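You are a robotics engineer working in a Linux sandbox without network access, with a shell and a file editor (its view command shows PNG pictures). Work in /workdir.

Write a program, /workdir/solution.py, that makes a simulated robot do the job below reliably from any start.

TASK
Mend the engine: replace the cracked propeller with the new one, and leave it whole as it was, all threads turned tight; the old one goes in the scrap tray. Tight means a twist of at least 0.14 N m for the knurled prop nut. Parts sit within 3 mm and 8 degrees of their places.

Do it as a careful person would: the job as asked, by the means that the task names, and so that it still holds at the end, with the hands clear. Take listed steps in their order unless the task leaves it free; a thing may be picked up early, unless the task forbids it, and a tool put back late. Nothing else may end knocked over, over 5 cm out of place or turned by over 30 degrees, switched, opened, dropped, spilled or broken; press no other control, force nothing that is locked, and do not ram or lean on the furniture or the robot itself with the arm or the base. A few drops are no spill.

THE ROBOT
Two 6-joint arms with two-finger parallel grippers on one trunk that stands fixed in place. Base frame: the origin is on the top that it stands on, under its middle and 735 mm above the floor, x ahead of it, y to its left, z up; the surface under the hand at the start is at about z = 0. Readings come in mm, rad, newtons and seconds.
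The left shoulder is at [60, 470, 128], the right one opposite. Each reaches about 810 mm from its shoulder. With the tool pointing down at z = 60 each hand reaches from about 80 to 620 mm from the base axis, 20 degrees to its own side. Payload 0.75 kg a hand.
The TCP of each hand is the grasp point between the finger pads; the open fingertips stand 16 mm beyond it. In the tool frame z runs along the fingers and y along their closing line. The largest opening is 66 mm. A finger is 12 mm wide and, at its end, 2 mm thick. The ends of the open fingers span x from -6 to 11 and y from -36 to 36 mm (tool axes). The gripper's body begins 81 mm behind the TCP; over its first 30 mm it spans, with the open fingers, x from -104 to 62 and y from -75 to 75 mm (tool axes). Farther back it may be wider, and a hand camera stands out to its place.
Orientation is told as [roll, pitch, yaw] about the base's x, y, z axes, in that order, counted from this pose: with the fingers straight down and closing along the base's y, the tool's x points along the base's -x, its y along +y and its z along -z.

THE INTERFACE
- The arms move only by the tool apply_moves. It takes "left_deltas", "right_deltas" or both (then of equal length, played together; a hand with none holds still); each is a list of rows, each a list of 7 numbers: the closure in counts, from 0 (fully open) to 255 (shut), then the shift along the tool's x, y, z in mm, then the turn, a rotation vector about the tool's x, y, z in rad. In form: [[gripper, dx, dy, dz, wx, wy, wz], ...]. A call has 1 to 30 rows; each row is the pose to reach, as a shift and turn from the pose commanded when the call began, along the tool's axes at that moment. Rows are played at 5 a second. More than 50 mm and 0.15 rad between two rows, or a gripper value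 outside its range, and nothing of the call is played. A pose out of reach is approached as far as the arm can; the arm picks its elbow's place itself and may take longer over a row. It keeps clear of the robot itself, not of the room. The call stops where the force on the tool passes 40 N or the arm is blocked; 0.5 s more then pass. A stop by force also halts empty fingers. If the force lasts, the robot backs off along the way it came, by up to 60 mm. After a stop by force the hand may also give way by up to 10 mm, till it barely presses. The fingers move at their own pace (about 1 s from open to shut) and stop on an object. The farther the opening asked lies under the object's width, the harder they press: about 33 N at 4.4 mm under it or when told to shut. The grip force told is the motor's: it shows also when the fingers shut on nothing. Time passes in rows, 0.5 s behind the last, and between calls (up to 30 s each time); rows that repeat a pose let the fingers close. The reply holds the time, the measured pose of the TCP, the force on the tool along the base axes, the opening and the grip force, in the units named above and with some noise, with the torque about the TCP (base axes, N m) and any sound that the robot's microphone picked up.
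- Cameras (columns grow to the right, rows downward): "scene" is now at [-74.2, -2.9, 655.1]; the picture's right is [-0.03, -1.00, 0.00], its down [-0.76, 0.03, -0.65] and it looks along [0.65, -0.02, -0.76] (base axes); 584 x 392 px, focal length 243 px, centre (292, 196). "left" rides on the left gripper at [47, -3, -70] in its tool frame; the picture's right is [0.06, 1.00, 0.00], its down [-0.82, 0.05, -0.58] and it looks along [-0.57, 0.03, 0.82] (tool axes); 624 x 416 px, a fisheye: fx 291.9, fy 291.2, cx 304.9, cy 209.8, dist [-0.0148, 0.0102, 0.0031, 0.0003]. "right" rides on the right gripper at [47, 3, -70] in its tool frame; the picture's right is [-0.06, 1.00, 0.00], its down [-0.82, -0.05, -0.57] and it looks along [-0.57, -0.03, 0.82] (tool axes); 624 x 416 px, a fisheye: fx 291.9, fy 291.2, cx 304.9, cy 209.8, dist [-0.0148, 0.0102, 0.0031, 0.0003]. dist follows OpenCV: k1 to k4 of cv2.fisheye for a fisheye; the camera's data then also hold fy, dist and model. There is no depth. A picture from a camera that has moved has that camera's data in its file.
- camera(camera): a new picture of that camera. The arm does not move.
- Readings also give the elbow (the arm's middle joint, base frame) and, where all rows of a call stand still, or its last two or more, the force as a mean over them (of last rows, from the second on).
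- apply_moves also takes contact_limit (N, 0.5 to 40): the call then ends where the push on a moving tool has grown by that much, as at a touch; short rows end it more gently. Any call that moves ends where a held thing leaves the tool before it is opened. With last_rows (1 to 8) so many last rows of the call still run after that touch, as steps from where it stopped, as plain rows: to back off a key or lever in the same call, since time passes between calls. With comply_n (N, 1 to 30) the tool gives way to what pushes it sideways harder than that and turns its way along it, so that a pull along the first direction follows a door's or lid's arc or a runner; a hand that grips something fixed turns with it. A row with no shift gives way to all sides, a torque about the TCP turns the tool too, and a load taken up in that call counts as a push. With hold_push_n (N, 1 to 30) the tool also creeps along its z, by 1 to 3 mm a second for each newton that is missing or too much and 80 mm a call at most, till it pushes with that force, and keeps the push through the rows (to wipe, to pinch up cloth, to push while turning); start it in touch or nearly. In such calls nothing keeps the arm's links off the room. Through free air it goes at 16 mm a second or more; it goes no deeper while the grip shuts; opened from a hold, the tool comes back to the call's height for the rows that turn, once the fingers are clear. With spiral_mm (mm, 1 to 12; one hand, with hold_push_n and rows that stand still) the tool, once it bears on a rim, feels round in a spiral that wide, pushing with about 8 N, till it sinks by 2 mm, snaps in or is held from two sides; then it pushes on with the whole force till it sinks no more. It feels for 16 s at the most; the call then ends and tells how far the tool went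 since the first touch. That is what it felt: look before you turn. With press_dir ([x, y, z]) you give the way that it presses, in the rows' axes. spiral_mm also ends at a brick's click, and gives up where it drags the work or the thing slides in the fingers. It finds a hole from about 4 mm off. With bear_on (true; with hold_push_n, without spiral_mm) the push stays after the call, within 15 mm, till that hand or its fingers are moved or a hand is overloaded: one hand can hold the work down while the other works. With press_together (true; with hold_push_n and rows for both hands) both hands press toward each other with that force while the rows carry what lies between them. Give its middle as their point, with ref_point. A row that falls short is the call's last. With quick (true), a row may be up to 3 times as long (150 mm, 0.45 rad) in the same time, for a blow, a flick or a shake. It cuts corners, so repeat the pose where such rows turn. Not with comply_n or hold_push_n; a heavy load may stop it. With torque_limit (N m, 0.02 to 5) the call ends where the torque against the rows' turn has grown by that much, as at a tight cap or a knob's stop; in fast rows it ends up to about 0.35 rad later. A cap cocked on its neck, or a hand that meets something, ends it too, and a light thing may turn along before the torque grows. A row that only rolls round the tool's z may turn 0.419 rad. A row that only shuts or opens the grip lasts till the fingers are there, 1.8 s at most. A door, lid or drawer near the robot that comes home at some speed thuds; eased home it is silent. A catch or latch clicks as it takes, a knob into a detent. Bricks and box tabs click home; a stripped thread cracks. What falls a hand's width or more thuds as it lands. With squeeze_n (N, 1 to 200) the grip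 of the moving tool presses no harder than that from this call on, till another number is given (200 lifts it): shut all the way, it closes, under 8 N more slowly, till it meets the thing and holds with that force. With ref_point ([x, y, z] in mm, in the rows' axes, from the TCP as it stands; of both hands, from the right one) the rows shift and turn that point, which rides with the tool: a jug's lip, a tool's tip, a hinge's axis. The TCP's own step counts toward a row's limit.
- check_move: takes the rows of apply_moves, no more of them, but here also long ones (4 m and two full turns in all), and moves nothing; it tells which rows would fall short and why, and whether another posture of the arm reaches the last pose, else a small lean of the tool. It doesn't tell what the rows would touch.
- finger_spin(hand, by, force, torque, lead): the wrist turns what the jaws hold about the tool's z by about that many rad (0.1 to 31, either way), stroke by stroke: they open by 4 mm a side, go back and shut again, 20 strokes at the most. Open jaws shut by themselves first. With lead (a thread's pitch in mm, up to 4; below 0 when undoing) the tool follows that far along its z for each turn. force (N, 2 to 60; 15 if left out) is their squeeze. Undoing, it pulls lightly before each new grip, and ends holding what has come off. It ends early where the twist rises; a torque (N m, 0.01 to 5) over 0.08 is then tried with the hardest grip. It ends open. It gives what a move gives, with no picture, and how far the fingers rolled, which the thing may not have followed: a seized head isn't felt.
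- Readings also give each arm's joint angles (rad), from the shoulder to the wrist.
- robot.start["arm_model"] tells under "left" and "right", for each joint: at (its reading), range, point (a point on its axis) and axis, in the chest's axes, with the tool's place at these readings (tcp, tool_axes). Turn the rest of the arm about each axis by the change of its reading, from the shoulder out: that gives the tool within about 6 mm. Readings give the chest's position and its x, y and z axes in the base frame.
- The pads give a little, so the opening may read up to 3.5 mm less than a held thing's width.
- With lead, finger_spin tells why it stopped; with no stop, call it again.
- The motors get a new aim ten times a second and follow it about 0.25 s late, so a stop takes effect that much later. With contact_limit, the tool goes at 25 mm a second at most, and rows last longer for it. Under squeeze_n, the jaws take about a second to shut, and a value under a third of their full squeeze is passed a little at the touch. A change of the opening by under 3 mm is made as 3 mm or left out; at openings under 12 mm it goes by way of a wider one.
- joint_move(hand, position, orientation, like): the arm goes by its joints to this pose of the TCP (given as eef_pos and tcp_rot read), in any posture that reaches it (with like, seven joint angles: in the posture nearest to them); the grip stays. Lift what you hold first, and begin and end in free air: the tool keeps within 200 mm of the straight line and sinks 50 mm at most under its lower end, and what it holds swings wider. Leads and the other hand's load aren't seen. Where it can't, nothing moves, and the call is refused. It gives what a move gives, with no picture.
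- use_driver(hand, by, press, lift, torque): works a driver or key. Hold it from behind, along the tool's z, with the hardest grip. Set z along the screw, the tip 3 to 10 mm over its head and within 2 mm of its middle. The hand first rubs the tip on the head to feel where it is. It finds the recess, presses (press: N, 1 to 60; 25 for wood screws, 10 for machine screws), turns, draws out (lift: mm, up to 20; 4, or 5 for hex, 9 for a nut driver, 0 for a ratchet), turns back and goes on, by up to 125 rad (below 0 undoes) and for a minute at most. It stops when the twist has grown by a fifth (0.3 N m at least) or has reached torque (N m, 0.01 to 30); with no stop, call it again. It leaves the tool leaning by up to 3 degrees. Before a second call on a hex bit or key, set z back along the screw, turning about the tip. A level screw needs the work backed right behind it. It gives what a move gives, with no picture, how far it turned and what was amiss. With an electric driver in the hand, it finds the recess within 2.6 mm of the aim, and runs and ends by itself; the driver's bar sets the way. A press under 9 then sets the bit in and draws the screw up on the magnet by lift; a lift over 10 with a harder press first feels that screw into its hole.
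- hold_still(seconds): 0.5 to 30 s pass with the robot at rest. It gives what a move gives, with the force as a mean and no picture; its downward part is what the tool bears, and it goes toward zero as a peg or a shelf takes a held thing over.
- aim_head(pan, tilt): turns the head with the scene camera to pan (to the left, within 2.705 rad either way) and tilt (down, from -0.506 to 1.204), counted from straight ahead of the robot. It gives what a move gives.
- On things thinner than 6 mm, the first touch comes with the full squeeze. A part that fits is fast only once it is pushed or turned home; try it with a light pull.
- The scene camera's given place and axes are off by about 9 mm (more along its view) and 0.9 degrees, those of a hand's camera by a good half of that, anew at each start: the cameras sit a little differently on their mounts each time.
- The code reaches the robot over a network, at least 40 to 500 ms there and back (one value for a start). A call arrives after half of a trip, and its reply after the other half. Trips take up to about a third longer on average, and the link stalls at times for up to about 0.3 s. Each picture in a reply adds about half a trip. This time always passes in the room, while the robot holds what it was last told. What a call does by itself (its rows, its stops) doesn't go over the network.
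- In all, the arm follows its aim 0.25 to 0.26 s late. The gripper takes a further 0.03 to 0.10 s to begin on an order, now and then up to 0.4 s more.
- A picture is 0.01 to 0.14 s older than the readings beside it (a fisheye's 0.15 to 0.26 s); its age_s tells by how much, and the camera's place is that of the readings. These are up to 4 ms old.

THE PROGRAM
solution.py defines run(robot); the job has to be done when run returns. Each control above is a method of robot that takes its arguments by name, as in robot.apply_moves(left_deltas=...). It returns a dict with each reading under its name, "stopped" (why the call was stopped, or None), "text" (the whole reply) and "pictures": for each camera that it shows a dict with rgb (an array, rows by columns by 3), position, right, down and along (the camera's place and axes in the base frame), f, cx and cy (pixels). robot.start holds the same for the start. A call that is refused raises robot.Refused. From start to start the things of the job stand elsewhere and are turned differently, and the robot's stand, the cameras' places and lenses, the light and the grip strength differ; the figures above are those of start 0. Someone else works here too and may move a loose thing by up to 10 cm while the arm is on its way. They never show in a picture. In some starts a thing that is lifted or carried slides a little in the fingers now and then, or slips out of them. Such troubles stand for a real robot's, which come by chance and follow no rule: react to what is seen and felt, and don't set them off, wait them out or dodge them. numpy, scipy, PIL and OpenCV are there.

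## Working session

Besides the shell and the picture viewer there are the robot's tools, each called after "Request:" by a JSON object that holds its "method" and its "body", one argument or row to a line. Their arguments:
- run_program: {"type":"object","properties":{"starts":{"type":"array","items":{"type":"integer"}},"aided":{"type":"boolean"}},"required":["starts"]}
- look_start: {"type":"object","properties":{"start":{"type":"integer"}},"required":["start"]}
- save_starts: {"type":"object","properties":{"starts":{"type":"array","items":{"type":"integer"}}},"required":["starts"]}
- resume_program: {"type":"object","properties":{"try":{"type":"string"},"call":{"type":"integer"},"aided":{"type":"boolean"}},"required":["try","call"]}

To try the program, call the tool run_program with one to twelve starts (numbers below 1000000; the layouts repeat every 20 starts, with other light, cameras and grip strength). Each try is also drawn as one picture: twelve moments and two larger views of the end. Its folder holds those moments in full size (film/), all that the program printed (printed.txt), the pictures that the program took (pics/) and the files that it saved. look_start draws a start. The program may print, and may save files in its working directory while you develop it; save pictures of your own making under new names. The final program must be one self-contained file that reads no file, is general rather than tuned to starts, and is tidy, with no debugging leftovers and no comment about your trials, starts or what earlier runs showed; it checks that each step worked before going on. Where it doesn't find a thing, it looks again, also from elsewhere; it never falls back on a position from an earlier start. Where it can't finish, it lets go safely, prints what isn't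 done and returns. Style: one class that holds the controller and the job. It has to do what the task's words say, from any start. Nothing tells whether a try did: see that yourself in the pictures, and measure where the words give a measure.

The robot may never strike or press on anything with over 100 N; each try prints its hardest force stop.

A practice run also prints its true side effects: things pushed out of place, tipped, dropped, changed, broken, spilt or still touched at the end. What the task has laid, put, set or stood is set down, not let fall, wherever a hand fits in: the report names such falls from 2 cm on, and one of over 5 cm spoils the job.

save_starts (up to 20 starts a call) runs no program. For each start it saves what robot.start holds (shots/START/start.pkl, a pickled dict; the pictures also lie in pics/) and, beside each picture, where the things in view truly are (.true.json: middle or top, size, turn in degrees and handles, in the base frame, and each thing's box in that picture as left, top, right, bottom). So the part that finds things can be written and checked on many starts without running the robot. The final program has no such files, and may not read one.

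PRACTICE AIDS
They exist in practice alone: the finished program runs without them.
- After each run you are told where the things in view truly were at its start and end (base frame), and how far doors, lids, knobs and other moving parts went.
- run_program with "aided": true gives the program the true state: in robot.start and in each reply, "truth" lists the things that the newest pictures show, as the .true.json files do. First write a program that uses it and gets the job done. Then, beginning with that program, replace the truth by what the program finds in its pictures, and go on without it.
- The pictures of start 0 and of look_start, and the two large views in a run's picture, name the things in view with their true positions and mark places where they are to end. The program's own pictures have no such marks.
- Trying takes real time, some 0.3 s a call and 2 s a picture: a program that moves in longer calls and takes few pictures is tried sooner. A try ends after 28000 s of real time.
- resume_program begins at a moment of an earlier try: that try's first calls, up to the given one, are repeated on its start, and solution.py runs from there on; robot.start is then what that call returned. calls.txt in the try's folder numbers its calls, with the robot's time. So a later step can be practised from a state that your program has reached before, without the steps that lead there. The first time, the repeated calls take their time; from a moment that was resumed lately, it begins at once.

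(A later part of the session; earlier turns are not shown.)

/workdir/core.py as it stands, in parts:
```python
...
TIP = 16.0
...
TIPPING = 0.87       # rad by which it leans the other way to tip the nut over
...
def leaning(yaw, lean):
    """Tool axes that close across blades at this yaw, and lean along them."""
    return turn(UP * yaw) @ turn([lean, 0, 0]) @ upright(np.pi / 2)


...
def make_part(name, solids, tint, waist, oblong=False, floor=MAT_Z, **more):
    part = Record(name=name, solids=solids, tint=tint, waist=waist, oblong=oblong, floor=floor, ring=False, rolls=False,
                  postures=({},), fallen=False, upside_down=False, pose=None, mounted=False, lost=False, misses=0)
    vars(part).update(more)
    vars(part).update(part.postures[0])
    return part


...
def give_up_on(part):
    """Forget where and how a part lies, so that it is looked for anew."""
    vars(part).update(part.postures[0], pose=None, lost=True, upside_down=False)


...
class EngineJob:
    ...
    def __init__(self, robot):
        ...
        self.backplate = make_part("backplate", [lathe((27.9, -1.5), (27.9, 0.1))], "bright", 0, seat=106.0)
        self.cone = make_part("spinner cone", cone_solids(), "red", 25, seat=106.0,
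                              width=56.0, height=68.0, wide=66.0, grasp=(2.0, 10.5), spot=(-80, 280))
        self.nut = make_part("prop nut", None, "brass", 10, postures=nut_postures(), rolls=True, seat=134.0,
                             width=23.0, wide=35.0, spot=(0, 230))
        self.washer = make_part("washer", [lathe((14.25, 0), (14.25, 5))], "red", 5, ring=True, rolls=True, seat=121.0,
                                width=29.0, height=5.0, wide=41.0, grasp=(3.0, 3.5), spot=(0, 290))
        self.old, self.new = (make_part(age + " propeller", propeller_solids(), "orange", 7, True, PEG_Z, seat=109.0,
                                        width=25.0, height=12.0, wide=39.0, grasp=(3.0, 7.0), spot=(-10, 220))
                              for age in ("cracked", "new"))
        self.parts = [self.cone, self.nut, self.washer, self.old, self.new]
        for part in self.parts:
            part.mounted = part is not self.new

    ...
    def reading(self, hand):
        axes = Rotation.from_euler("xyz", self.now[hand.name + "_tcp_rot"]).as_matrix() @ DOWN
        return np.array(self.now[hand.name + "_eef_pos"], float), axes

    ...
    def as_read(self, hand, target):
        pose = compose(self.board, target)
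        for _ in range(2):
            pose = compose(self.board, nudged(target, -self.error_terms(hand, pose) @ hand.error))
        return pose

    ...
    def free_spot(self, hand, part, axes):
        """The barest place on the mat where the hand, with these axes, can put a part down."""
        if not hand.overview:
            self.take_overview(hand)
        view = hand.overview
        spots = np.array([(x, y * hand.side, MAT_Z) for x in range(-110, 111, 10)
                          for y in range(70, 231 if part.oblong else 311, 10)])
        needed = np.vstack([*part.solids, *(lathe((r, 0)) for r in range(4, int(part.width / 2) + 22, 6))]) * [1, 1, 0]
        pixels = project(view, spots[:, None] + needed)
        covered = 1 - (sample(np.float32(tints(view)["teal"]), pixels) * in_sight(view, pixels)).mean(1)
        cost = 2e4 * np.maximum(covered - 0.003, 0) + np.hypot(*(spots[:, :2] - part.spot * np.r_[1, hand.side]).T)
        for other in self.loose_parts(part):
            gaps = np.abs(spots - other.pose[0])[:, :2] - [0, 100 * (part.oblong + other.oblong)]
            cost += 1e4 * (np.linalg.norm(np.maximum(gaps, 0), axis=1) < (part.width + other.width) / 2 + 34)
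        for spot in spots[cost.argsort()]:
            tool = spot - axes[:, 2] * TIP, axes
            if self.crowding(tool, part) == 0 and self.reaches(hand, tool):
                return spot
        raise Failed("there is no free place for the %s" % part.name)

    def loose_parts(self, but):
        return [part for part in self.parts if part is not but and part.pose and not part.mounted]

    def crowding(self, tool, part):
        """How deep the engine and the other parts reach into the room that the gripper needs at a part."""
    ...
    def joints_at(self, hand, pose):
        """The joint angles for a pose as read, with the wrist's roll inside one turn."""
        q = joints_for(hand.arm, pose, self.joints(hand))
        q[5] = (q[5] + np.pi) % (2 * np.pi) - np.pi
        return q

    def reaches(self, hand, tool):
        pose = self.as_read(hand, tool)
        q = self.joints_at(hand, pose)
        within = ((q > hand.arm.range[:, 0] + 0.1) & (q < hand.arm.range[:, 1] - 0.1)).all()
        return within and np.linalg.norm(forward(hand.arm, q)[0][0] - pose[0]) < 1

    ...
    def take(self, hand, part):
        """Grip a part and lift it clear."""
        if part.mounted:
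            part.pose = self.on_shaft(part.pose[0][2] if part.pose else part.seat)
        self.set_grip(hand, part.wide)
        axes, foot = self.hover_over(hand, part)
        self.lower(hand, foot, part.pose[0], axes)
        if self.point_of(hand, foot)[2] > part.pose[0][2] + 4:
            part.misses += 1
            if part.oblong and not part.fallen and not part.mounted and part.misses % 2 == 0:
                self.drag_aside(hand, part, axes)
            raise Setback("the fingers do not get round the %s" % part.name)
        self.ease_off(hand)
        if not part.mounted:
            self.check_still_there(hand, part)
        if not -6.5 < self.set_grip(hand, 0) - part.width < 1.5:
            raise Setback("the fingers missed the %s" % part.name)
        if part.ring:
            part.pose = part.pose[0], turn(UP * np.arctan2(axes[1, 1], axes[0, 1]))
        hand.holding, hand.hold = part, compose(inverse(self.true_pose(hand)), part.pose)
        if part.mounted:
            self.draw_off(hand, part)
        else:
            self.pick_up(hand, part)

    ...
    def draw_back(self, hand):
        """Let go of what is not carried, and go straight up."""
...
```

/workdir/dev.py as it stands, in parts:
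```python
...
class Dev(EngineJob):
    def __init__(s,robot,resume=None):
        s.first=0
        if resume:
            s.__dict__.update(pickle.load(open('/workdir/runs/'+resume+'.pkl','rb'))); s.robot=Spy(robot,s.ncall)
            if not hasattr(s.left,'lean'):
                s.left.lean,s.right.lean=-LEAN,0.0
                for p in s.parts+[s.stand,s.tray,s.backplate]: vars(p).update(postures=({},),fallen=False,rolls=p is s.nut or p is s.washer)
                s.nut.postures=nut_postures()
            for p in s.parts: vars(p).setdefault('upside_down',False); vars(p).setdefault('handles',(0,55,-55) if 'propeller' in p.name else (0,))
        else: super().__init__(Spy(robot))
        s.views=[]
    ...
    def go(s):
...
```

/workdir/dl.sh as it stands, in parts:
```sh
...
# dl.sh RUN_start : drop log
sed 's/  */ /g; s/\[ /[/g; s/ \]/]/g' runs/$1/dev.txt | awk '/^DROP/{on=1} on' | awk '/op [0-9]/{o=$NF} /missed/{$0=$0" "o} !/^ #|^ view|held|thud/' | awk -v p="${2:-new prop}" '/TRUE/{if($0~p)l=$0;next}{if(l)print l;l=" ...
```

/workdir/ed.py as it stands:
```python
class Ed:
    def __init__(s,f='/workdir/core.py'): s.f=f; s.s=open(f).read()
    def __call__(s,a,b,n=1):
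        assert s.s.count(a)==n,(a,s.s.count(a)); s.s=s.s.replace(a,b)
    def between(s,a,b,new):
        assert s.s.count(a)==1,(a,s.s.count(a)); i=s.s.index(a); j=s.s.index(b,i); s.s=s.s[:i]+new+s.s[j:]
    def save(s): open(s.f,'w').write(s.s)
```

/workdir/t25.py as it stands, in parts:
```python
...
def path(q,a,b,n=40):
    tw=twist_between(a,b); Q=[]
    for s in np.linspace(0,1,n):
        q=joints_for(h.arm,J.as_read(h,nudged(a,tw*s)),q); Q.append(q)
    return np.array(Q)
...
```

```bash
cd /workdir; for s in 244 251; do sed 's/  */ /g; s/\[ /[/g; s/ \]/]/g' runs/065_start$s/dev.txt | awk '/== s4/{on=1} /== s5/{exit} on' | tail -42 | grep -v 'TRUE.*cracked' | cut -c1-110 | tail -27; echo; done
```

```text
 #338 l [91.1 205.3 15.2] cz-6 Fz 5.1 Tz -0.12 op 23.8 
 #339 l [91.5 204.9 15.2] cz-8 Fz 6.6 Tz -0.12 op 23.8 
 lower False [91.5 204.9 15.2] goal [90.4 205.5 13.] drag 2.6
 #340 l [91.5 204.9 15.1] cz-6 Fz 6.9 Tz -0.12 op 23.8 
 #341 l [91.6 204.8 15.1] cz-4 Fz 4.6 Tz 0.08 op 23.8 
 #342 l [91.4 204.8 15.1] cz-2 Fz 3.1 Tz 0.06 op 23.8 
 TRUE #343 scrap tray [86. 205. 12. 0. 0.]
 #343 l [91.7 212.7 30.8] cz-2 Fz 2.8 Tz 0.05 op 31.8 
 #344 l [90. 213.5 30.9] cz3 Fz -1.2 Tz 0.08 op 32.0 
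 TRUE #345 scrap tray [83. 207. 12. 0. 0.]
 #345 l [87.4 214.9 30.9] cz8 Fz -3.1 Tz 0.11 op 31.8 
 #346 l [87.7 214.6 32.1] cz12 Fz -3.7 Tz -0.02 op 31.8 
 #347 l [90.4 213.5 38.] cz11 Fz -4.0 Tz 0.03 op 31.8 
 #348 l [91.2 213.2 42.1] cz12 Fz -6.0 Tz 0.13 op 31.8 
 #349 l [91.3 212.7 46.] cz13 Fz -5.5 Tz 0.12 op 31.8 
 #350 l [92.2 212. 51.5] cz13 Fz -5.3 Tz 0.13 op 31.8 
 #351 l [91.5 212.2 56.6] cz13 Fz -5.5 Tz 0.1 op 31.8 
 #352 l [91.5 212. 62.1] cz12 Fz -6.0 Tz 0.08 op 31.8 
 #353 l [91.6 211.6 66.6] cz13 Fz -5.2 Tz 0.06 op 31.8 
 #354 l [92.6 210.9 71.3] cz13 Fz -4.7 Tz 0.09 op 31.8 
 #355 l [91.9 211.1 77.1] cz13 Fz -4.5 Tz 0.08 op 31.8 
 #356 l [91.3 211.7 81.5] cz13 Fz -5.3 Tz 0.12 op 31.8 
 #357 l [92.4 212.1 87.6] cz12 Fz -4.2 Tz -0.08 op 31.8 
 view35 #358 l sure True sur [0.5 -0.2 1.] tool [92.9 211.9 88.6]
 see cracked propeller True [87.5 205.8 15.] y1.2 
 #359 l [90. 212.2 186.9] cz13 Fz -4.4 Tz 0.07 op 31.8 
 #360 l [-48.2 278.6 238.] cz2 Fz 2.7 Tz -0.01 op 31.8 

 #370 l [91.8 202.1 15.5] cz-3 Fz 1.4 Tz -0.02 op 23.8 
 #371 l [92. 202.2 14.9] cz-4 Fz 1.5 Tz -0.13 op 23.8 
 #372 l [92.4 202.1 14.6] cz-6 Fz 5.9 Tz -0.13 op 23.8 
 lower False [92.4 202.1 14.6] goal [90.3 203.7 13.] drag 2.5
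 #373 l [92.4 202.1 14.6] cz-4 Fz 4.5 Tz -0.1 op 23.8 
 #374 l [92.3 202.1 14.6] cz-2 Fz 2.6 Tz 0.09 op 23.8 
 TRUE #375 scrap tray [86. 206. 12. 0. 0.]
 #375 l [92.4 211.4 30.9] cz-1 Fz 3.0 Tz -0.09 op 31.6 
 #376 l [91.6 212.2 30.9] cz4 Fz -1.0 Tz 0.14 op 31.6 
 TRUE #377 scrap tray [84. 207. 12. 0. 0.]
 #377 l [89.6 213.7 31.] cz8 Fz -3.1 Tz 0.09 op 32.0 
 #378 l [89.4 214.1 32.3] cz12 Fz -4.4 Tz -0.08 op 32.0 
 #379 l [90.1 213.6 35.] cz14 Fz -5.1 Tz -0.05 op 32.0 
 #380 l [91.8 212.7 40.2] cz14 Fz -4.4 Tz -0.04 op 32.0 
 #381 l [93.2 211.8 45.4] cz14 Fz -5.1 Tz 0.08 op 32.0 
 #382 l [93.4 211. 50.3] cz14 Fz -6.3 Tz 0.11 op 32.0 
 #383 l [93.3 210.7 56.] cz14 Fz -5.1 Tz 0.08 op 32.0 
 #384 l [92.8 210.7 62.3] cz12 Fz -3.9 Tz 0.12 op 32.0 
 #385 l [92.9 210.6 66.2] cz14 Fz -5.2 Tz 0.13 op 32.0 
 #386 l [92.5 210.5 71.4] cz13 Fz -5.6 Tz 0.1 op 32.0 
 #387 l [93.7 209.8 75.4] cz14 Fz -4.9 Tz 0.1 op 32.0 
 #388 l [93.4 210.1 80.6] cz14 Fz -4.3 Tz 0.05 op 32.0 
 #389 l [93. 210.3 86.6] cz13 Fz -4.9 Tz 0.09 op 32.0 
 view35 #390 l sure True sur [0. 0.2 -0.4] tool [93. 210.5 86.2]
 see cracked propeller True [89.5 204.8 15.1] y1.1 
 #391 l [91.9 210. 186.9] cz13 Fz -3.8 Tz 0.09 op 32.0 
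 #392 l [-46.8 279.8 237.1] cz3 Fz 3.4 Tz 0.01 op 32.0 
```

```bash
cd /workdir && python3 - <<'X'
import re,glob
for f in sorted(glob.glob('runs/065_*/dev.txt')):
    t=open(f).read(); s=t[t.index('== s4'):t.index('== s5')]
    s=re.sub(r' +',' ',s).replace('[ ','[').replace(' ]',']')
    held=re.findall(r'held (\[.*?\]) world.*?tilt (\[.*?\])',s)[-1]
    low=re.findall(r'lower (\w+) (\[.*?\]) goal (\[.*?\])',s)
    tr=re.findall(r'TRUE #\d+ scrap tray (\[.*?\])',t); pr=re.findall(r'TRUE #\d+ cracked propeller (\[.*?\])',s)
    print(f[14:17],held[0],'take z',low[0][1].split()[-1],'put',low[-1][1],'| prop',pr[-1][:16],'tray',tr[0][:10],tr[-1][:10])
X
```

```text
244 [-1.3 0.1 17.4] take z 109.2] put [91.5 204.9 15.2] | prop [87. 206. 16. 1. tray [ 90. 205. [ 83. 207.
245 [-1.3 0. 18.] take z 111.] put [91.2 204.9 15.8] | prop [91. 205. 16. 0. tray [ 90. 205. [ 90. 205.
246 [-1.8 0. 17.5] take z 109.6] put [90.7 203.7 15.2] | prop [88. 205. 16. 0. tray [ 90. 205. [ 84. 206.
247 [0.2 0. 18.2] take z 109.3] put [91.4 203.9 15.5] | prop [93. 204. 16. -1 tray [ 94. 204. [ 92. 205.
248 [-1.1 0. 17.7] take z 109.] put [90.8 204.4 14.4] | prop [88. 208. 16. 0. tray [ 85. 206. [ 88. 209.
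249 [-0.2 0. 18.] take z 109.2] put [91.6 205.1 15.4] | prop [88. 209. 16. 0. tray [ 86. 207. [ 89. 207.
250 [-1.2 0.1 17.2] take z 109.] put [91.9 205.7 15.4] | prop [91. 206. 16. 0. tray [ 90. 205. [ 90. 205.
251 [-0.9 0.1 18.4] take z 109.6] put [92.4 202.1 14.6] | prop [89. 205. 16. 1. tray [ 90. 205. [ 84. 207.
252 [-0.7 0. 17.6] take z 110.6] put [91.8 204.9 15.2] | prop [87. 209. 16. 1. tray [ 88. 206. [ 83. 208.
253 [-2.6 0.1 16.9] take z 109.8] put [92.1 204.1 15.5] | prop [87. 205. 16. 0. tray [ 90. 205. [ 84. 206.
254 [-2.7 0. 17.2] take z 109.9] put [92.5 204.6 16.] | prop [87. 204. 16. 1. tray [ 90. 205. [ 84. 206.
403 [-2.3 0.1 16.6] take z 109.1] put [91.3 205.6 15.7] | prop [87. 208. 16. 2. tray [ 86. 206. [ 86. 206.
```

```bash
cd /workdir && cat > /tmp/e.py <<'X'
import sys; sys.path.insert(0,'/workdir')
from ed import Ed
rep=Ed()
rep('''            height = height if part.mounted or part.oblong else max(height, 5.5)
''','''            height = max(height, 0 if part.mounted else 5.5) + 4 * abs(lean)
''')
rep.save()
X
python3 /tmp/e.py; cat > exp22.py <<'X'
import sys; sys.path.insert(0,'/workdir')
from dev import *
class Exp(Dev):
    def steps(s): return super().steps()[:5-s.first]
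X
cat > solution.py <<'X'
import sys; sys.path.insert(0,'/workdir')
from exp22 import *
def run(robot):
    Exp(robot).go()
X
cat > tray.py <<'X'
import re,glob,sys
for f in sorted(glob.glob('runs/%s_*/dev.txt'%sys.argv[1])):
    t=open(f).read(); s=t[t.index('== s4'):]; s=s[:s.index('== ',5)]
    s=re.sub(r' +',' ',s).replace('[ ','[').replace(' ]',']')
    held=re.findall(r'held (\[.*?\]) world.*?tilt (\[.*?\])',s)[-1]
    low=re.findall(r'lower (\w+) (\[.*?\]) goal (\[.*?\])',s)
    tr=re.findall(r'TRUE #\d+ scrap tray (\[.*?\])',t); pr=re.findall(r'TRUE #\d+ cracked propeller (\[.*?\])',s)
    print(f[14:17],held[0],'take z',low[0][1].split()[-1],'put',low[-1][1],'| prop',pr[-1][:16],'tray',tr[0][:10],tr[-1][:10])
X
```

```text
(no output)
```

Request:
{"method": "run_program", "body": {
  "starts": [244,246,251,252,253,254],
  "aided": true
}}

```text
start 244: the program ran to its end; ended at 556 s after 371 calls; force stops 0; side effects: none; picture: runs/066_start244/film.png
truly, at the start (base frame, mm): engine stand middle [328.0, -20.0, 77.0], turned -90.0 degrees; new propeller middle [440.0, -240.0, 26.0], turned -90.0 degrees; spinner cone middle [330.0, -20.0, 140.0], turned -90.0 degrees; cracked propeller middle [330.0, -20.0, 115.0], turned -90.0 degrees; scrap tray top [460.0, 185.0, 16.0], turned -90.0 degrees; scrap tray middle [460.0, 185.0, 23.0], turned -90.0 degrees; teal project board middle [370.0, -20.0, 14.0], turned -90.0 degrees; engine leaflet middle [643.0, -20.0, 133.0], turned -90.0 degrees
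truly, at the end (base frame, mm): engine stand middle [328.0, -21.0, 77.0], turned -90.0 degrees; new propeller middle [440.0, -240.0, 26.0], turned -90.0 degrees; prop washer middle [370.0, -330.0, 15.0], turned -90.0 degrees; knurled prop nut middle [371.0, -260.0, 19.0], turned -112.0 degrees; spinner cone middle [291.0, -300.0, 46.0], turned -91.0 degrees; cracked propeller middle [459.0, 187.0, 22.0], turned -91.0 degrees; scrap tray top [461.0, 186.0, 16.0], turned -91.0 degrees; scrap tray middle [461.0, 186.0, 23.0], turned -91.0 degrees; teal project board middle [370.0, -20.0, 14.0], turned -90.0 degrees; engine leaflet middle [643.0, -20.0, 133.0], turned -90.0 degrees
The engine is mended.

start 246: the program ran to its end; ended at 453 s after 326 calls; force stops 0; side effects: en nut is still touched; picture: runs/066_start246/film.png
truly, at the start (base frame, mm): engine stand middle [328.0, -20.0, 77.0], turned -90.0 degrees; new propeller middle [440.0, -240.0, 26.0], turned -90.0 degrees; spinner cone middle [330.0, -20.0, 140.0], turned -90.0 degrees; cracked propeller middle [330.0, -20.0, 115.0], turned -90.0 degrees; scrap tray top [460.0, 185.0, 16.0], turned -90.0 degrees; teal project board middle [370.0, -20.0, 14.0], turned -90.0 degrees; scrap tray middle [460.0, 185.0, 23.0], turned -90.0 degrees; engine leaflet middle [643.0, -20.0, 133.0], turned -90.0 degrees
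truly, at the end (base frame, mm): engine stand middle [326.0, -25.0, 77.0], turned -89.0 degrees; new propeller middle [440.0, -240.0, 26.0], turned -90.0 degrees; prop washer middle [328.0, -25.0, 124.0], turned -89.0 degrees; knurled prop nut middle [370.0, -239.0, 182.0], turned 176.0 degrees; spinner cone middle [291.0, -300.0, 46.0], turned -90.0 degrees; cracked propeller middle [328.0, -25.0, 115.0], turned -89.0 degrees; scrap tray top [460.0, 185.0, 16.0], turned -90.0 degrees; scrap tray middle [460.0, 185.0, 23.0], turned -90.0 degrees; teal project board middle [370.0, -20.0, 14.0], turned -90.0 degrees; engine leaflet middle [643.0, -20.0, 133.0], turned -90.0 degrees; drone prop middle [296.0, 709.0, 219.0], turned -7.0 degrees
Trying again: the prop nut slipped out of the fingers
Stopped: there is no free place for the prop nut. Not done: take the nut off; take the washer off; put the cracked propeller in the scrap tray.
The right hand is not clear: there is no free place for the prop nut.

start 251: the program ran to its end; ended at 489 s after 389 calls; force stops 0; side effects: none; picture: runs/066_start251/film.png
truly, at the start (base frame, mm): engine stand middle [328.0, -70.0, 77.0], turned -90.0 degrees; new propeller middle [440.0, -290.0, 26.0], turned -90.0 degrees; spinner cone middle [330.0, -70.0, 140.0], turned -90.0 degrees; cracked propeller middle [330.0, -70.0, 115.0], turned -90.0 degrees; scrap tray top [460.0, 135.0, 16.0], turned -90.0 degrees; teal project board middle [370.0, -70.0, 14.0], turned -90.0 degrees; scrap tray middle [460.0, 135.0, 23.0], turned -90.0 degrees; engine leaflet middle [638.0, -63.0, 133.0], turned -91.0 degrees
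truly, at the end (base frame, mm): engine stand middle [326.0, -72.0, 77.0], turned -90.0 degrees; new propeller middle [440.0, -290.0, 26.0], turned -90.0 degrees; prop washer middle [368.0, -379.0, 15.0], turned -90.0 degrees; knurled prop nut middle [370.0, -310.0, 19.0], turned -113.0 degrees; spinner cone middle [289.0, -350.0, 46.0], turned -90.0 degrees; cracked propeller middle [459.0, 136.0, 22.0], turned -89.0 degrees; scrap tray top [454.0, 137.0, 16.0], turned -90.0 degrees; scrap tray middle [454.0, 137.0, 23.0], turned -90.0 degrees; teal project board middle [370.0, -70.0, 14.0], turned -90.0 degrees; engine leaflet middle [638.0, -63.0, 133.0], turned -91.0 degrees
The engine is mended.

start 252: the program ran to its end; ended at 520 s after 405 calls; force stops 0; side effects: none; picture: runs/066_start252/film.png
truly, at the start (base frame, mm): engine stand middle [282.0, -81.0, 77.0], turned -89.0 degrees; new propeller middle [397.0, -300.0, 26.0], turned -89.0 degrees; spinner cone middle [284.0, -81.0, 140.0], turned -89.0 degrees; cracked propeller middle [284.0, -81.0, 115.0], turned -89.0 degrees; scrap tray top [412.0, 125.0, 16.0], turned -89.0 degrees; carbon arm middle [491.0, 635.0, 218.0], turned 4.0 degrees; drone prop middle [360.0, 664.0, 219.0], turned 1.0 degrees; teal project board middle [324.0, -81.0, 14.0], turned -89.0 degrees; engine leaflet middle [593.0, -70.0, 133.0], turned -90.0 degrees; scrap tray middle [412.0, 125.0, 23.0], turned -89.0 degrees
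truly, at the end (base frame, mm): engine stand middle [281.0, -84.0, 77.0], turned -89.0 degrees; new propeller middle [397.0, -300.0, 26.0], turned -89.0 degrees; prop washer middle [328.0, -380.0, 15.0], turned -89.0 degrees; knurled prop nut middle [327.0, -320.0, 19.0], turned -112.0 degrees; spinner cone middle [247.0, -362.0, 46.0], turned -89.0 degrees; cracked propeller middle [412.0, 125.0, 22.0], turned -89.0 degrees; scrap tray top [411.0, 126.0, 16.0], turned -89.0 degrees; scrap tray middle [411.0, 126.0, 23.0], turned -89.0 degrees; teal project board middle [324.0, -81.0, 14.0], turned -89.0 degrees; engine leaflet middle [593.0, -70.0, 133.0], turned -90.0 degrees
The engine is mended.

start 253: the program ran to its end; ended at 480 s after 355 calls; force stops 0; side effects: none; picture: runs/066_start253/film.png
truly, at the start (base frame, mm): engine stand middle [328.0, -20.0, 77.0], turned -90.0 degrees; new propeller middle [440.0, -240.0, 26.0], turned -90.0 degrees; spinner cone middle [330.0, -20.0, 140.0], turned -90.0 degrees; cracked propeller middle [330.0, -20.0, 115.0], turned -90.0 degrees; scrap tray top [460.0, 185.0, 16.0], turned -90.0 degrees; teal project board middle [370.0, -20.0, 14.0], turned -90.0 degrees; scrap tray middle [460.0, 185.0, 23.0], turned -90.0 degrees; engine leaflet middle [641.0, -10.0, 133.0], turned -89.0 degrees
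truly, at the end (base frame, mm): engine stand middle [327.0, -21.0, 77.0], turned -90.0 degrees; new propeller middle [440.0, -240.0, 26.0], turned -90.0 degrees; prop washer middle [369.0, -320.0, 15.0], turned -90.0 degrees; knurled prop nut middle [371.0, -260.0, 19.0], turned -114.0 degrees; spinner cone middle [290.0, -299.0, 46.0], turned -90.0 degrees; cracked propeller middle [460.0, 185.0, 22.0], turned -90.0 degrees; scrap tray top [459.0, 186.0, 16.0], turned -90.0 degrees; scrap tray middle [459.0, 186.0, 23.0], turned -90.0 degrees; teal project board middle [370.0, -20.0, 14.0], turned -90.0 degrees; engine leaflet middle [641.0, -10.0, 133.0], turned -89.0 degrees
The engine is mended.

start 254: the program ran to its end; ended at 484 s after 368 calls; force stops 0; side effects: none; picture: runs/066_start254/film.png
truly, at the start (base frame, mm): engine stand middle [328.0, -20.0, 77.0], turned -90.0 degrees; new propeller middle [440.0, -240.0, 26.0], turned -90.0 degrees; spinner cone middle [330.0, -20.0, 140.0], turned -90.0 degrees; cracked propeller middle [330.0, -20.0, 115.0], turned -90.0 degrees; scrap tray top [460.0, 185.0, 16.0], turned -90.0 degrees; teal project board middle [370.0, -20.0, 14.0], turned -90.0 degrees; scrap tray middle [460.0, 185.0, 23.0], turned -90.0 degrees; engine leaflet middle [635.0, -2.0, 133.0], turned -90.0 degrees
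truly, at the end (base frame, mm): engine stand middle [325.0, -23.0, 77.0], turned -89.0 degrees; new propeller middle [440.0, -240.0, 26.0], turned -90.0 degrees; prop washer middle [370.0, -329.0, 15.0], turned -90.0 degrees; knurled prop nut middle [371.0, -260.0, 19.0], turned -113.0 degrees; spinner cone middle [290.0, -300.0, 46.0], turned -90.0 degrees; cracked propeller middle [458.0, 184.0, 22.0], turned -89.0 degrees; scrap tray top [454.0, 186.0, 16.0], turned -90.0 degrees; scrap tray middle [454.0, 186.0, 23.0], turned -90.0 degrees; teal project board middle [370.0, -20.0, 14.0], turned -90.0 degrees; engine leaflet middle [635.0, -2.0, 133.0], turned -90.0 degrees
The engine is mended.
```

```bash
cd /workdir
sed 's/  */ /g; s/\[ /[/g; s/ \]/]/g' runs/066_start246/dev.txt | grep -B12 -A100 -m1 'SETBACK' | grep -v '^ #' | awk '/TRUE/{l=$0;next}{if(l)print l;l="";print}' | cut -c1-120 | head -30; mkdir -p /tmp/x; mv runs/066_start246 /tmp/x/; python3 tray.py 066; mv /tmp/x/066_start246 runs/;  sed 's/  */ /g; s/\[ /[/g; s/ \]/]/g' runs/066_start254/dev.txt | grep -B9 -A4 -m2 'TRUE.*tray' | tail -13 | cut -c1-100
```

```text
 TRUE #273 knurled prop nut [2. -218. 7. 267. 90.]
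 !! #273 stopped in row 7 (right hand): the held thing left the tool; the commanded pose is now the measured one ['heard
 SETBACK the prop nut slipped out of the fingers
 view25 #288 r sure True sur [0.1 0.5 0.4] tool [1. -235.3 195.]
 see prop nut True [2.7 -218.4 12.] y-2.2 FALLEN 
 view26 #293 r sure True sur [1. 0.5 0.1] tool [1.6 -219.7 96.]
 see prop nut True [2.2 -218.5 12.] y-2.8 FALLEN 
 lower True [1.8 -219.2 12.6] goal [2.2 -218.5 12.] drag 3.0
 view27 #308 r sure True sur [-0.2 -0.4 0.1] tool [1.5 -221.6 34.7]
 see prop nut True [2.7 -218. 12.] y-3.3 FALLEN 
 TRUE #315 knurled prop nut [1. -218. 26. 268. 90.]
 view28 #316 r sure True sur [-0. -0.1 -0.2] tool [0.9 -221.3 52.6]
 held [3.7 -0.1 22.5] world [1.1 -217.5 30.1] y-2.7 tilt [-0.1 -3.3] 
 TRUE #326 knurled prop nut [0. -219. 166. 266. 91.]
== end #326 t453 real 426
244 [-0.4 0. 17.6] take z 107.6] put [90.9 205.3 15.5] | prop [89. 207. 16. -1 tray [ 90. 205. [ 91. 206.
251 [-0.8 0.1 18.4] take z 107.4] put [92.2 204.1 14.6] | prop [88. 206. 16. 0. tray [ 90. 205. [ 85. 206.
252 [-0.9 0. 17.8] take z 108.8] put [91. 203.6 15.] | prop [88. 206. 16. 1. tray [ 88. 206. [ 88. 206.
253 [-1.6 0.1 18.7] take z 109.] put [90.8 204.1 15.4] | prop [91. 205. 17. 0. tray [ 90. 205. [ 90. 205.
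254 [-1.7 0. 17.7] take z 109.3] put [92.4 204.2 15.9] | prop [87. 204. 16. 1. tray [ 90. 205. [ 84. 206.
 #346 l [91.2 205.4 15.8] cz-4 Fz 3.6 Tz -0.17 op 23.9 
 #347 l [91.8 204.9 16.1] cz-6 Fz 5.9 Tz -0.16 op 23.9 
 #348 l [92.4 204.2 15.9] cz-8 Fz 9.2 Tz -0.16 op 23.9 
 lower False [92.4 204.2 15.9] goal [90.3 204.7 13.] drag 3.0
 TRUE #349 cracked propeller [92. 203. 14. 1. 1.]
 #349 l [92.4 204.1 15.9] cz-6 Fz 5.6 Tz 0.04 op 23.9 
 #350 l [92.4 204.1 15.9] cz-4 Fz 3.6 Tz 0.19 op 23.9 
 TRUE #351 cracked propeller [89. 203. 16. 1. 0.]
 TRUE #351 scrap tray [86. 205. 12. 0. 0.]
 #351 l [91.8 211.7 31.8] cz-4 Fz 3.8 Tz 0.04 op 31.6 
 TRUE #352 cracked propeller [87. 204. 16. 1. 0.]
 #352 l [89.8 212.7 31.9] cz1 Fz -1.3 Tz 0.15 op 31.6 
 TRUE #353 scrap tray [84. 206. 12. 0. 0.]
```

```bash
cd /workdir && cp core_v14.py core.py && cat > /tmp/fs.py <<'X'
import sys; sys.path.insert(0,'/workdir')
from dev import *
class R: start=None; Refused=Exception
d=Dev(R,'066_start246/s2'); h=d.right; d.nut.mounted=False
print([(p.name,p.pose[0]) for p in d.loose_parts(d.nut)])
for yaw in (0,0.7,-0.7,1.4,-1.4):
  axes=leaning(yaw,TIPPING); print('yaw',yaw)
  for x in (100,30,-10,-100):
    s=''
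    for y in range(-70,-311,-20):
        t=np.array([x,y,12.])-axes[:,2]*TIP,axes
        s+=('c' if d.crowding(t,d.nut)>0 else '.')+('r' if not d.reaches(h,t) else '.')+' '
    print('%5d'%x,s)
t=np.array([0,-300,12.])-leaning(0,TIPPING)[:,2]*TIP,leaning(0,TIPPING)
print(d.joints_at(h,d.as_read(h,t)).round(2).tolist(),h.arm.range.round(2).tolist())
X
python3 /tmp/fs.py
```

```text
[('spinner cone', array([ -79.2, -280.3,   12. ])), ('new propeller', array([  70. , -220. ,   20.6]))]
yaw 0
  100 c. c. c. c. c. c. c. c. c. c. c. c. c. 
   30 c. c. c. c. c. c. c. c. c. c. c. c. c. 
  -10 c. c. c. c. c. c. c. c. c. c. .. .. .. 
 -100 c. c. c. c. c. c. c. c. c. c. c. c. c. 
yaw 0.7
  100 .. .. c. c. c. c. c. c. c. c. c. c. .. 
   30 c. c. c. c. c. c. c. c. c. c. c. c. c. 
  -10 c. c. c. c. c. c. c. c. c. c. c. c. c. 
 -100 c. c. c. c. c. c. c. c. c. c. c. c. c. 
yaw -0.7
  100 c. c. c. c. c. c. c. c. c. c. c. c. c. 
   30 c. cr c. c. c. c. c. c. c. c. c. c. .. 
  -10 c. c. cr cr cr c. c. c. c. c. c. c. c. 
 -100 .. .. .. c. c. c. c. cr cr cr c. c. .. 
yaw 1.4
  100 .r .r .r .r .r .r .r .r .r .r .r .r .r 
   30 cr cr c. c. c. c. c. c. c. c. c. c. c. 
  -10 c. c. c. c. c. c. c. c. c. c. c. .. .. 
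 -100 c. c. c. c. c. c. c. c. c. c. c. c. c. 
yaw -1.4
  100 c. c. c. c. c. c. c. c. c. c. c. c. c. 
   30 c. c. c. c. c. c. c. c. c. c. c. c. c. 
  -10 c. c. c. c. c. c. c. c. c. c. c. c. c. 
 -100 c. .. .. .. .. .. .. .. c. c. c. c. c. 
[-0.05, 0.28, 2.27, 1.14, 1.02, -2.41] [[-3.05, 3.05], [-1.82, 1.22], [0.03, 3.11], [-3.05, 3.05], [-1.83, 2.2], [-3.05, 3.05]]
```

```bash
cd /workdir && cat > /tmp/e.py <<'X'
import sys; sys.path.insert(0,'/workdir')
from ed import Ed
rep=Ed()
rep('''postures=({},), fallen=False, upside_down=False, pose=None, mounted=False, lost=False, misses=0)''',
    '''blade=0, postures=({},), fallen=False, upside_down=False, pose=None, mounted=False, lost=False,
                  misses=0)''')
rep('''                                        width=25.0, height=12.0, wide=39.0, grasp=(3.0, 7.0), spot=(-10, 220))
''','''                                        width=25.0, height=12.0, wide=39.0, grasp=(3.0, 7.0), spot=(-10, 220),
                                        blade=100)
''')
rep("231 if part.oblong else 311","231 if part.blade else 311")
rep("[0, 100 * (part.oblong + other.oblong)]","[0, part.blade + other.blade]")
rep("if part.oblong and not part.fallen and not part.mounted and","if part.blade and not part.mounted and")
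rep("height = height if part.mounted or part.oblong else max(height, 5.5)","height = height if part.mounted else max(height, 5.5)")
rep.save()
rep=Ed('/workdir/dev.py')
rep("vars(p).setdefault('handles',(0,55,-55) if 'propeller' in p.name else (0,))","vars(p).setdefault('blade',100*('propeller' in p.name))")
rep.save()
X
python3 /tmp/e.py; awk 'length>120' core.py; cp core.py core_v15.py
cat > solution.py <<'X'
import sys; sys.path.insert(0,'/workdir')
from dev import *
def run(robot):
    d=Dev(robot,'066_start246/s2'); d.robot.n=273; d.now=robot.start
    h=d.right; h.command=d.reading(h); h.grip=255; give_up_on(d.nut); d.nut.mounted=False; d.draw_back(h)
    d.go()
X
```

```text
(no output)
```

Request:
{"method": "resume_program", "body": {
  "try": "066_start246",
  "call": 273,
  "aided": true
}}

```text
start 246: the program ran to its end; ended at 1594 s after 937 calls; force stops 0; side effects: none; picture: runs/067_start246/film.png
truly, at the start (base frame, mm): engine stand middle [328.0, -20.0, 77.0], turned -90.0 degrees; new propeller middle [440.0, -240.0, 26.0], turned -90.0 degrees; spinner cone middle [330.0, -20.0, 140.0], turned -90.0 degrees; cracked propeller middle [330.0, -20.0, 115.0], turned -90.0 degrees; scrap tray top [460.0, 185.0, 16.0], turned -90.0 degrees; teal project board middle [370.0, -20.0, 14.0], turned -90.0 degrees; scrap tray middle [460.0, 185.0, 23.0], turned -90.0 degrees; engine leaflet middle [643.0, -20.0, 133.0], turned -90.0 degrees
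truly, at the end (base frame, mm): engine stand middle [326.0, -26.0, 77.0], turned -89.0 degrees; new propeller middle [328.0, -26.0, 115.0], turned -89.0 degrees; spinner cone middle [328.0, -26.0, 140.0], turned -90.0 degrees; cracked propeller middle [459.0, 185.0, 22.0], turned -90.0 degrees; scrap tray top [455.0, 186.0, 16.0], turned -90.0 degrees; scrap tray middle [455.0, 186.0, 23.0], turned -90.0 degrees; teal project board middle [370.0, -20.0, 14.0], turned -90.0 degrees; engine leaflet middle [643.0, -20.0, 133.0], turned -90.0 degrees
Trying again: the prop nut had to be stood up
Trying again: the nut does not take hold on the thread
Trying again: the prop nut had to be stood up
The engine is mended.
```

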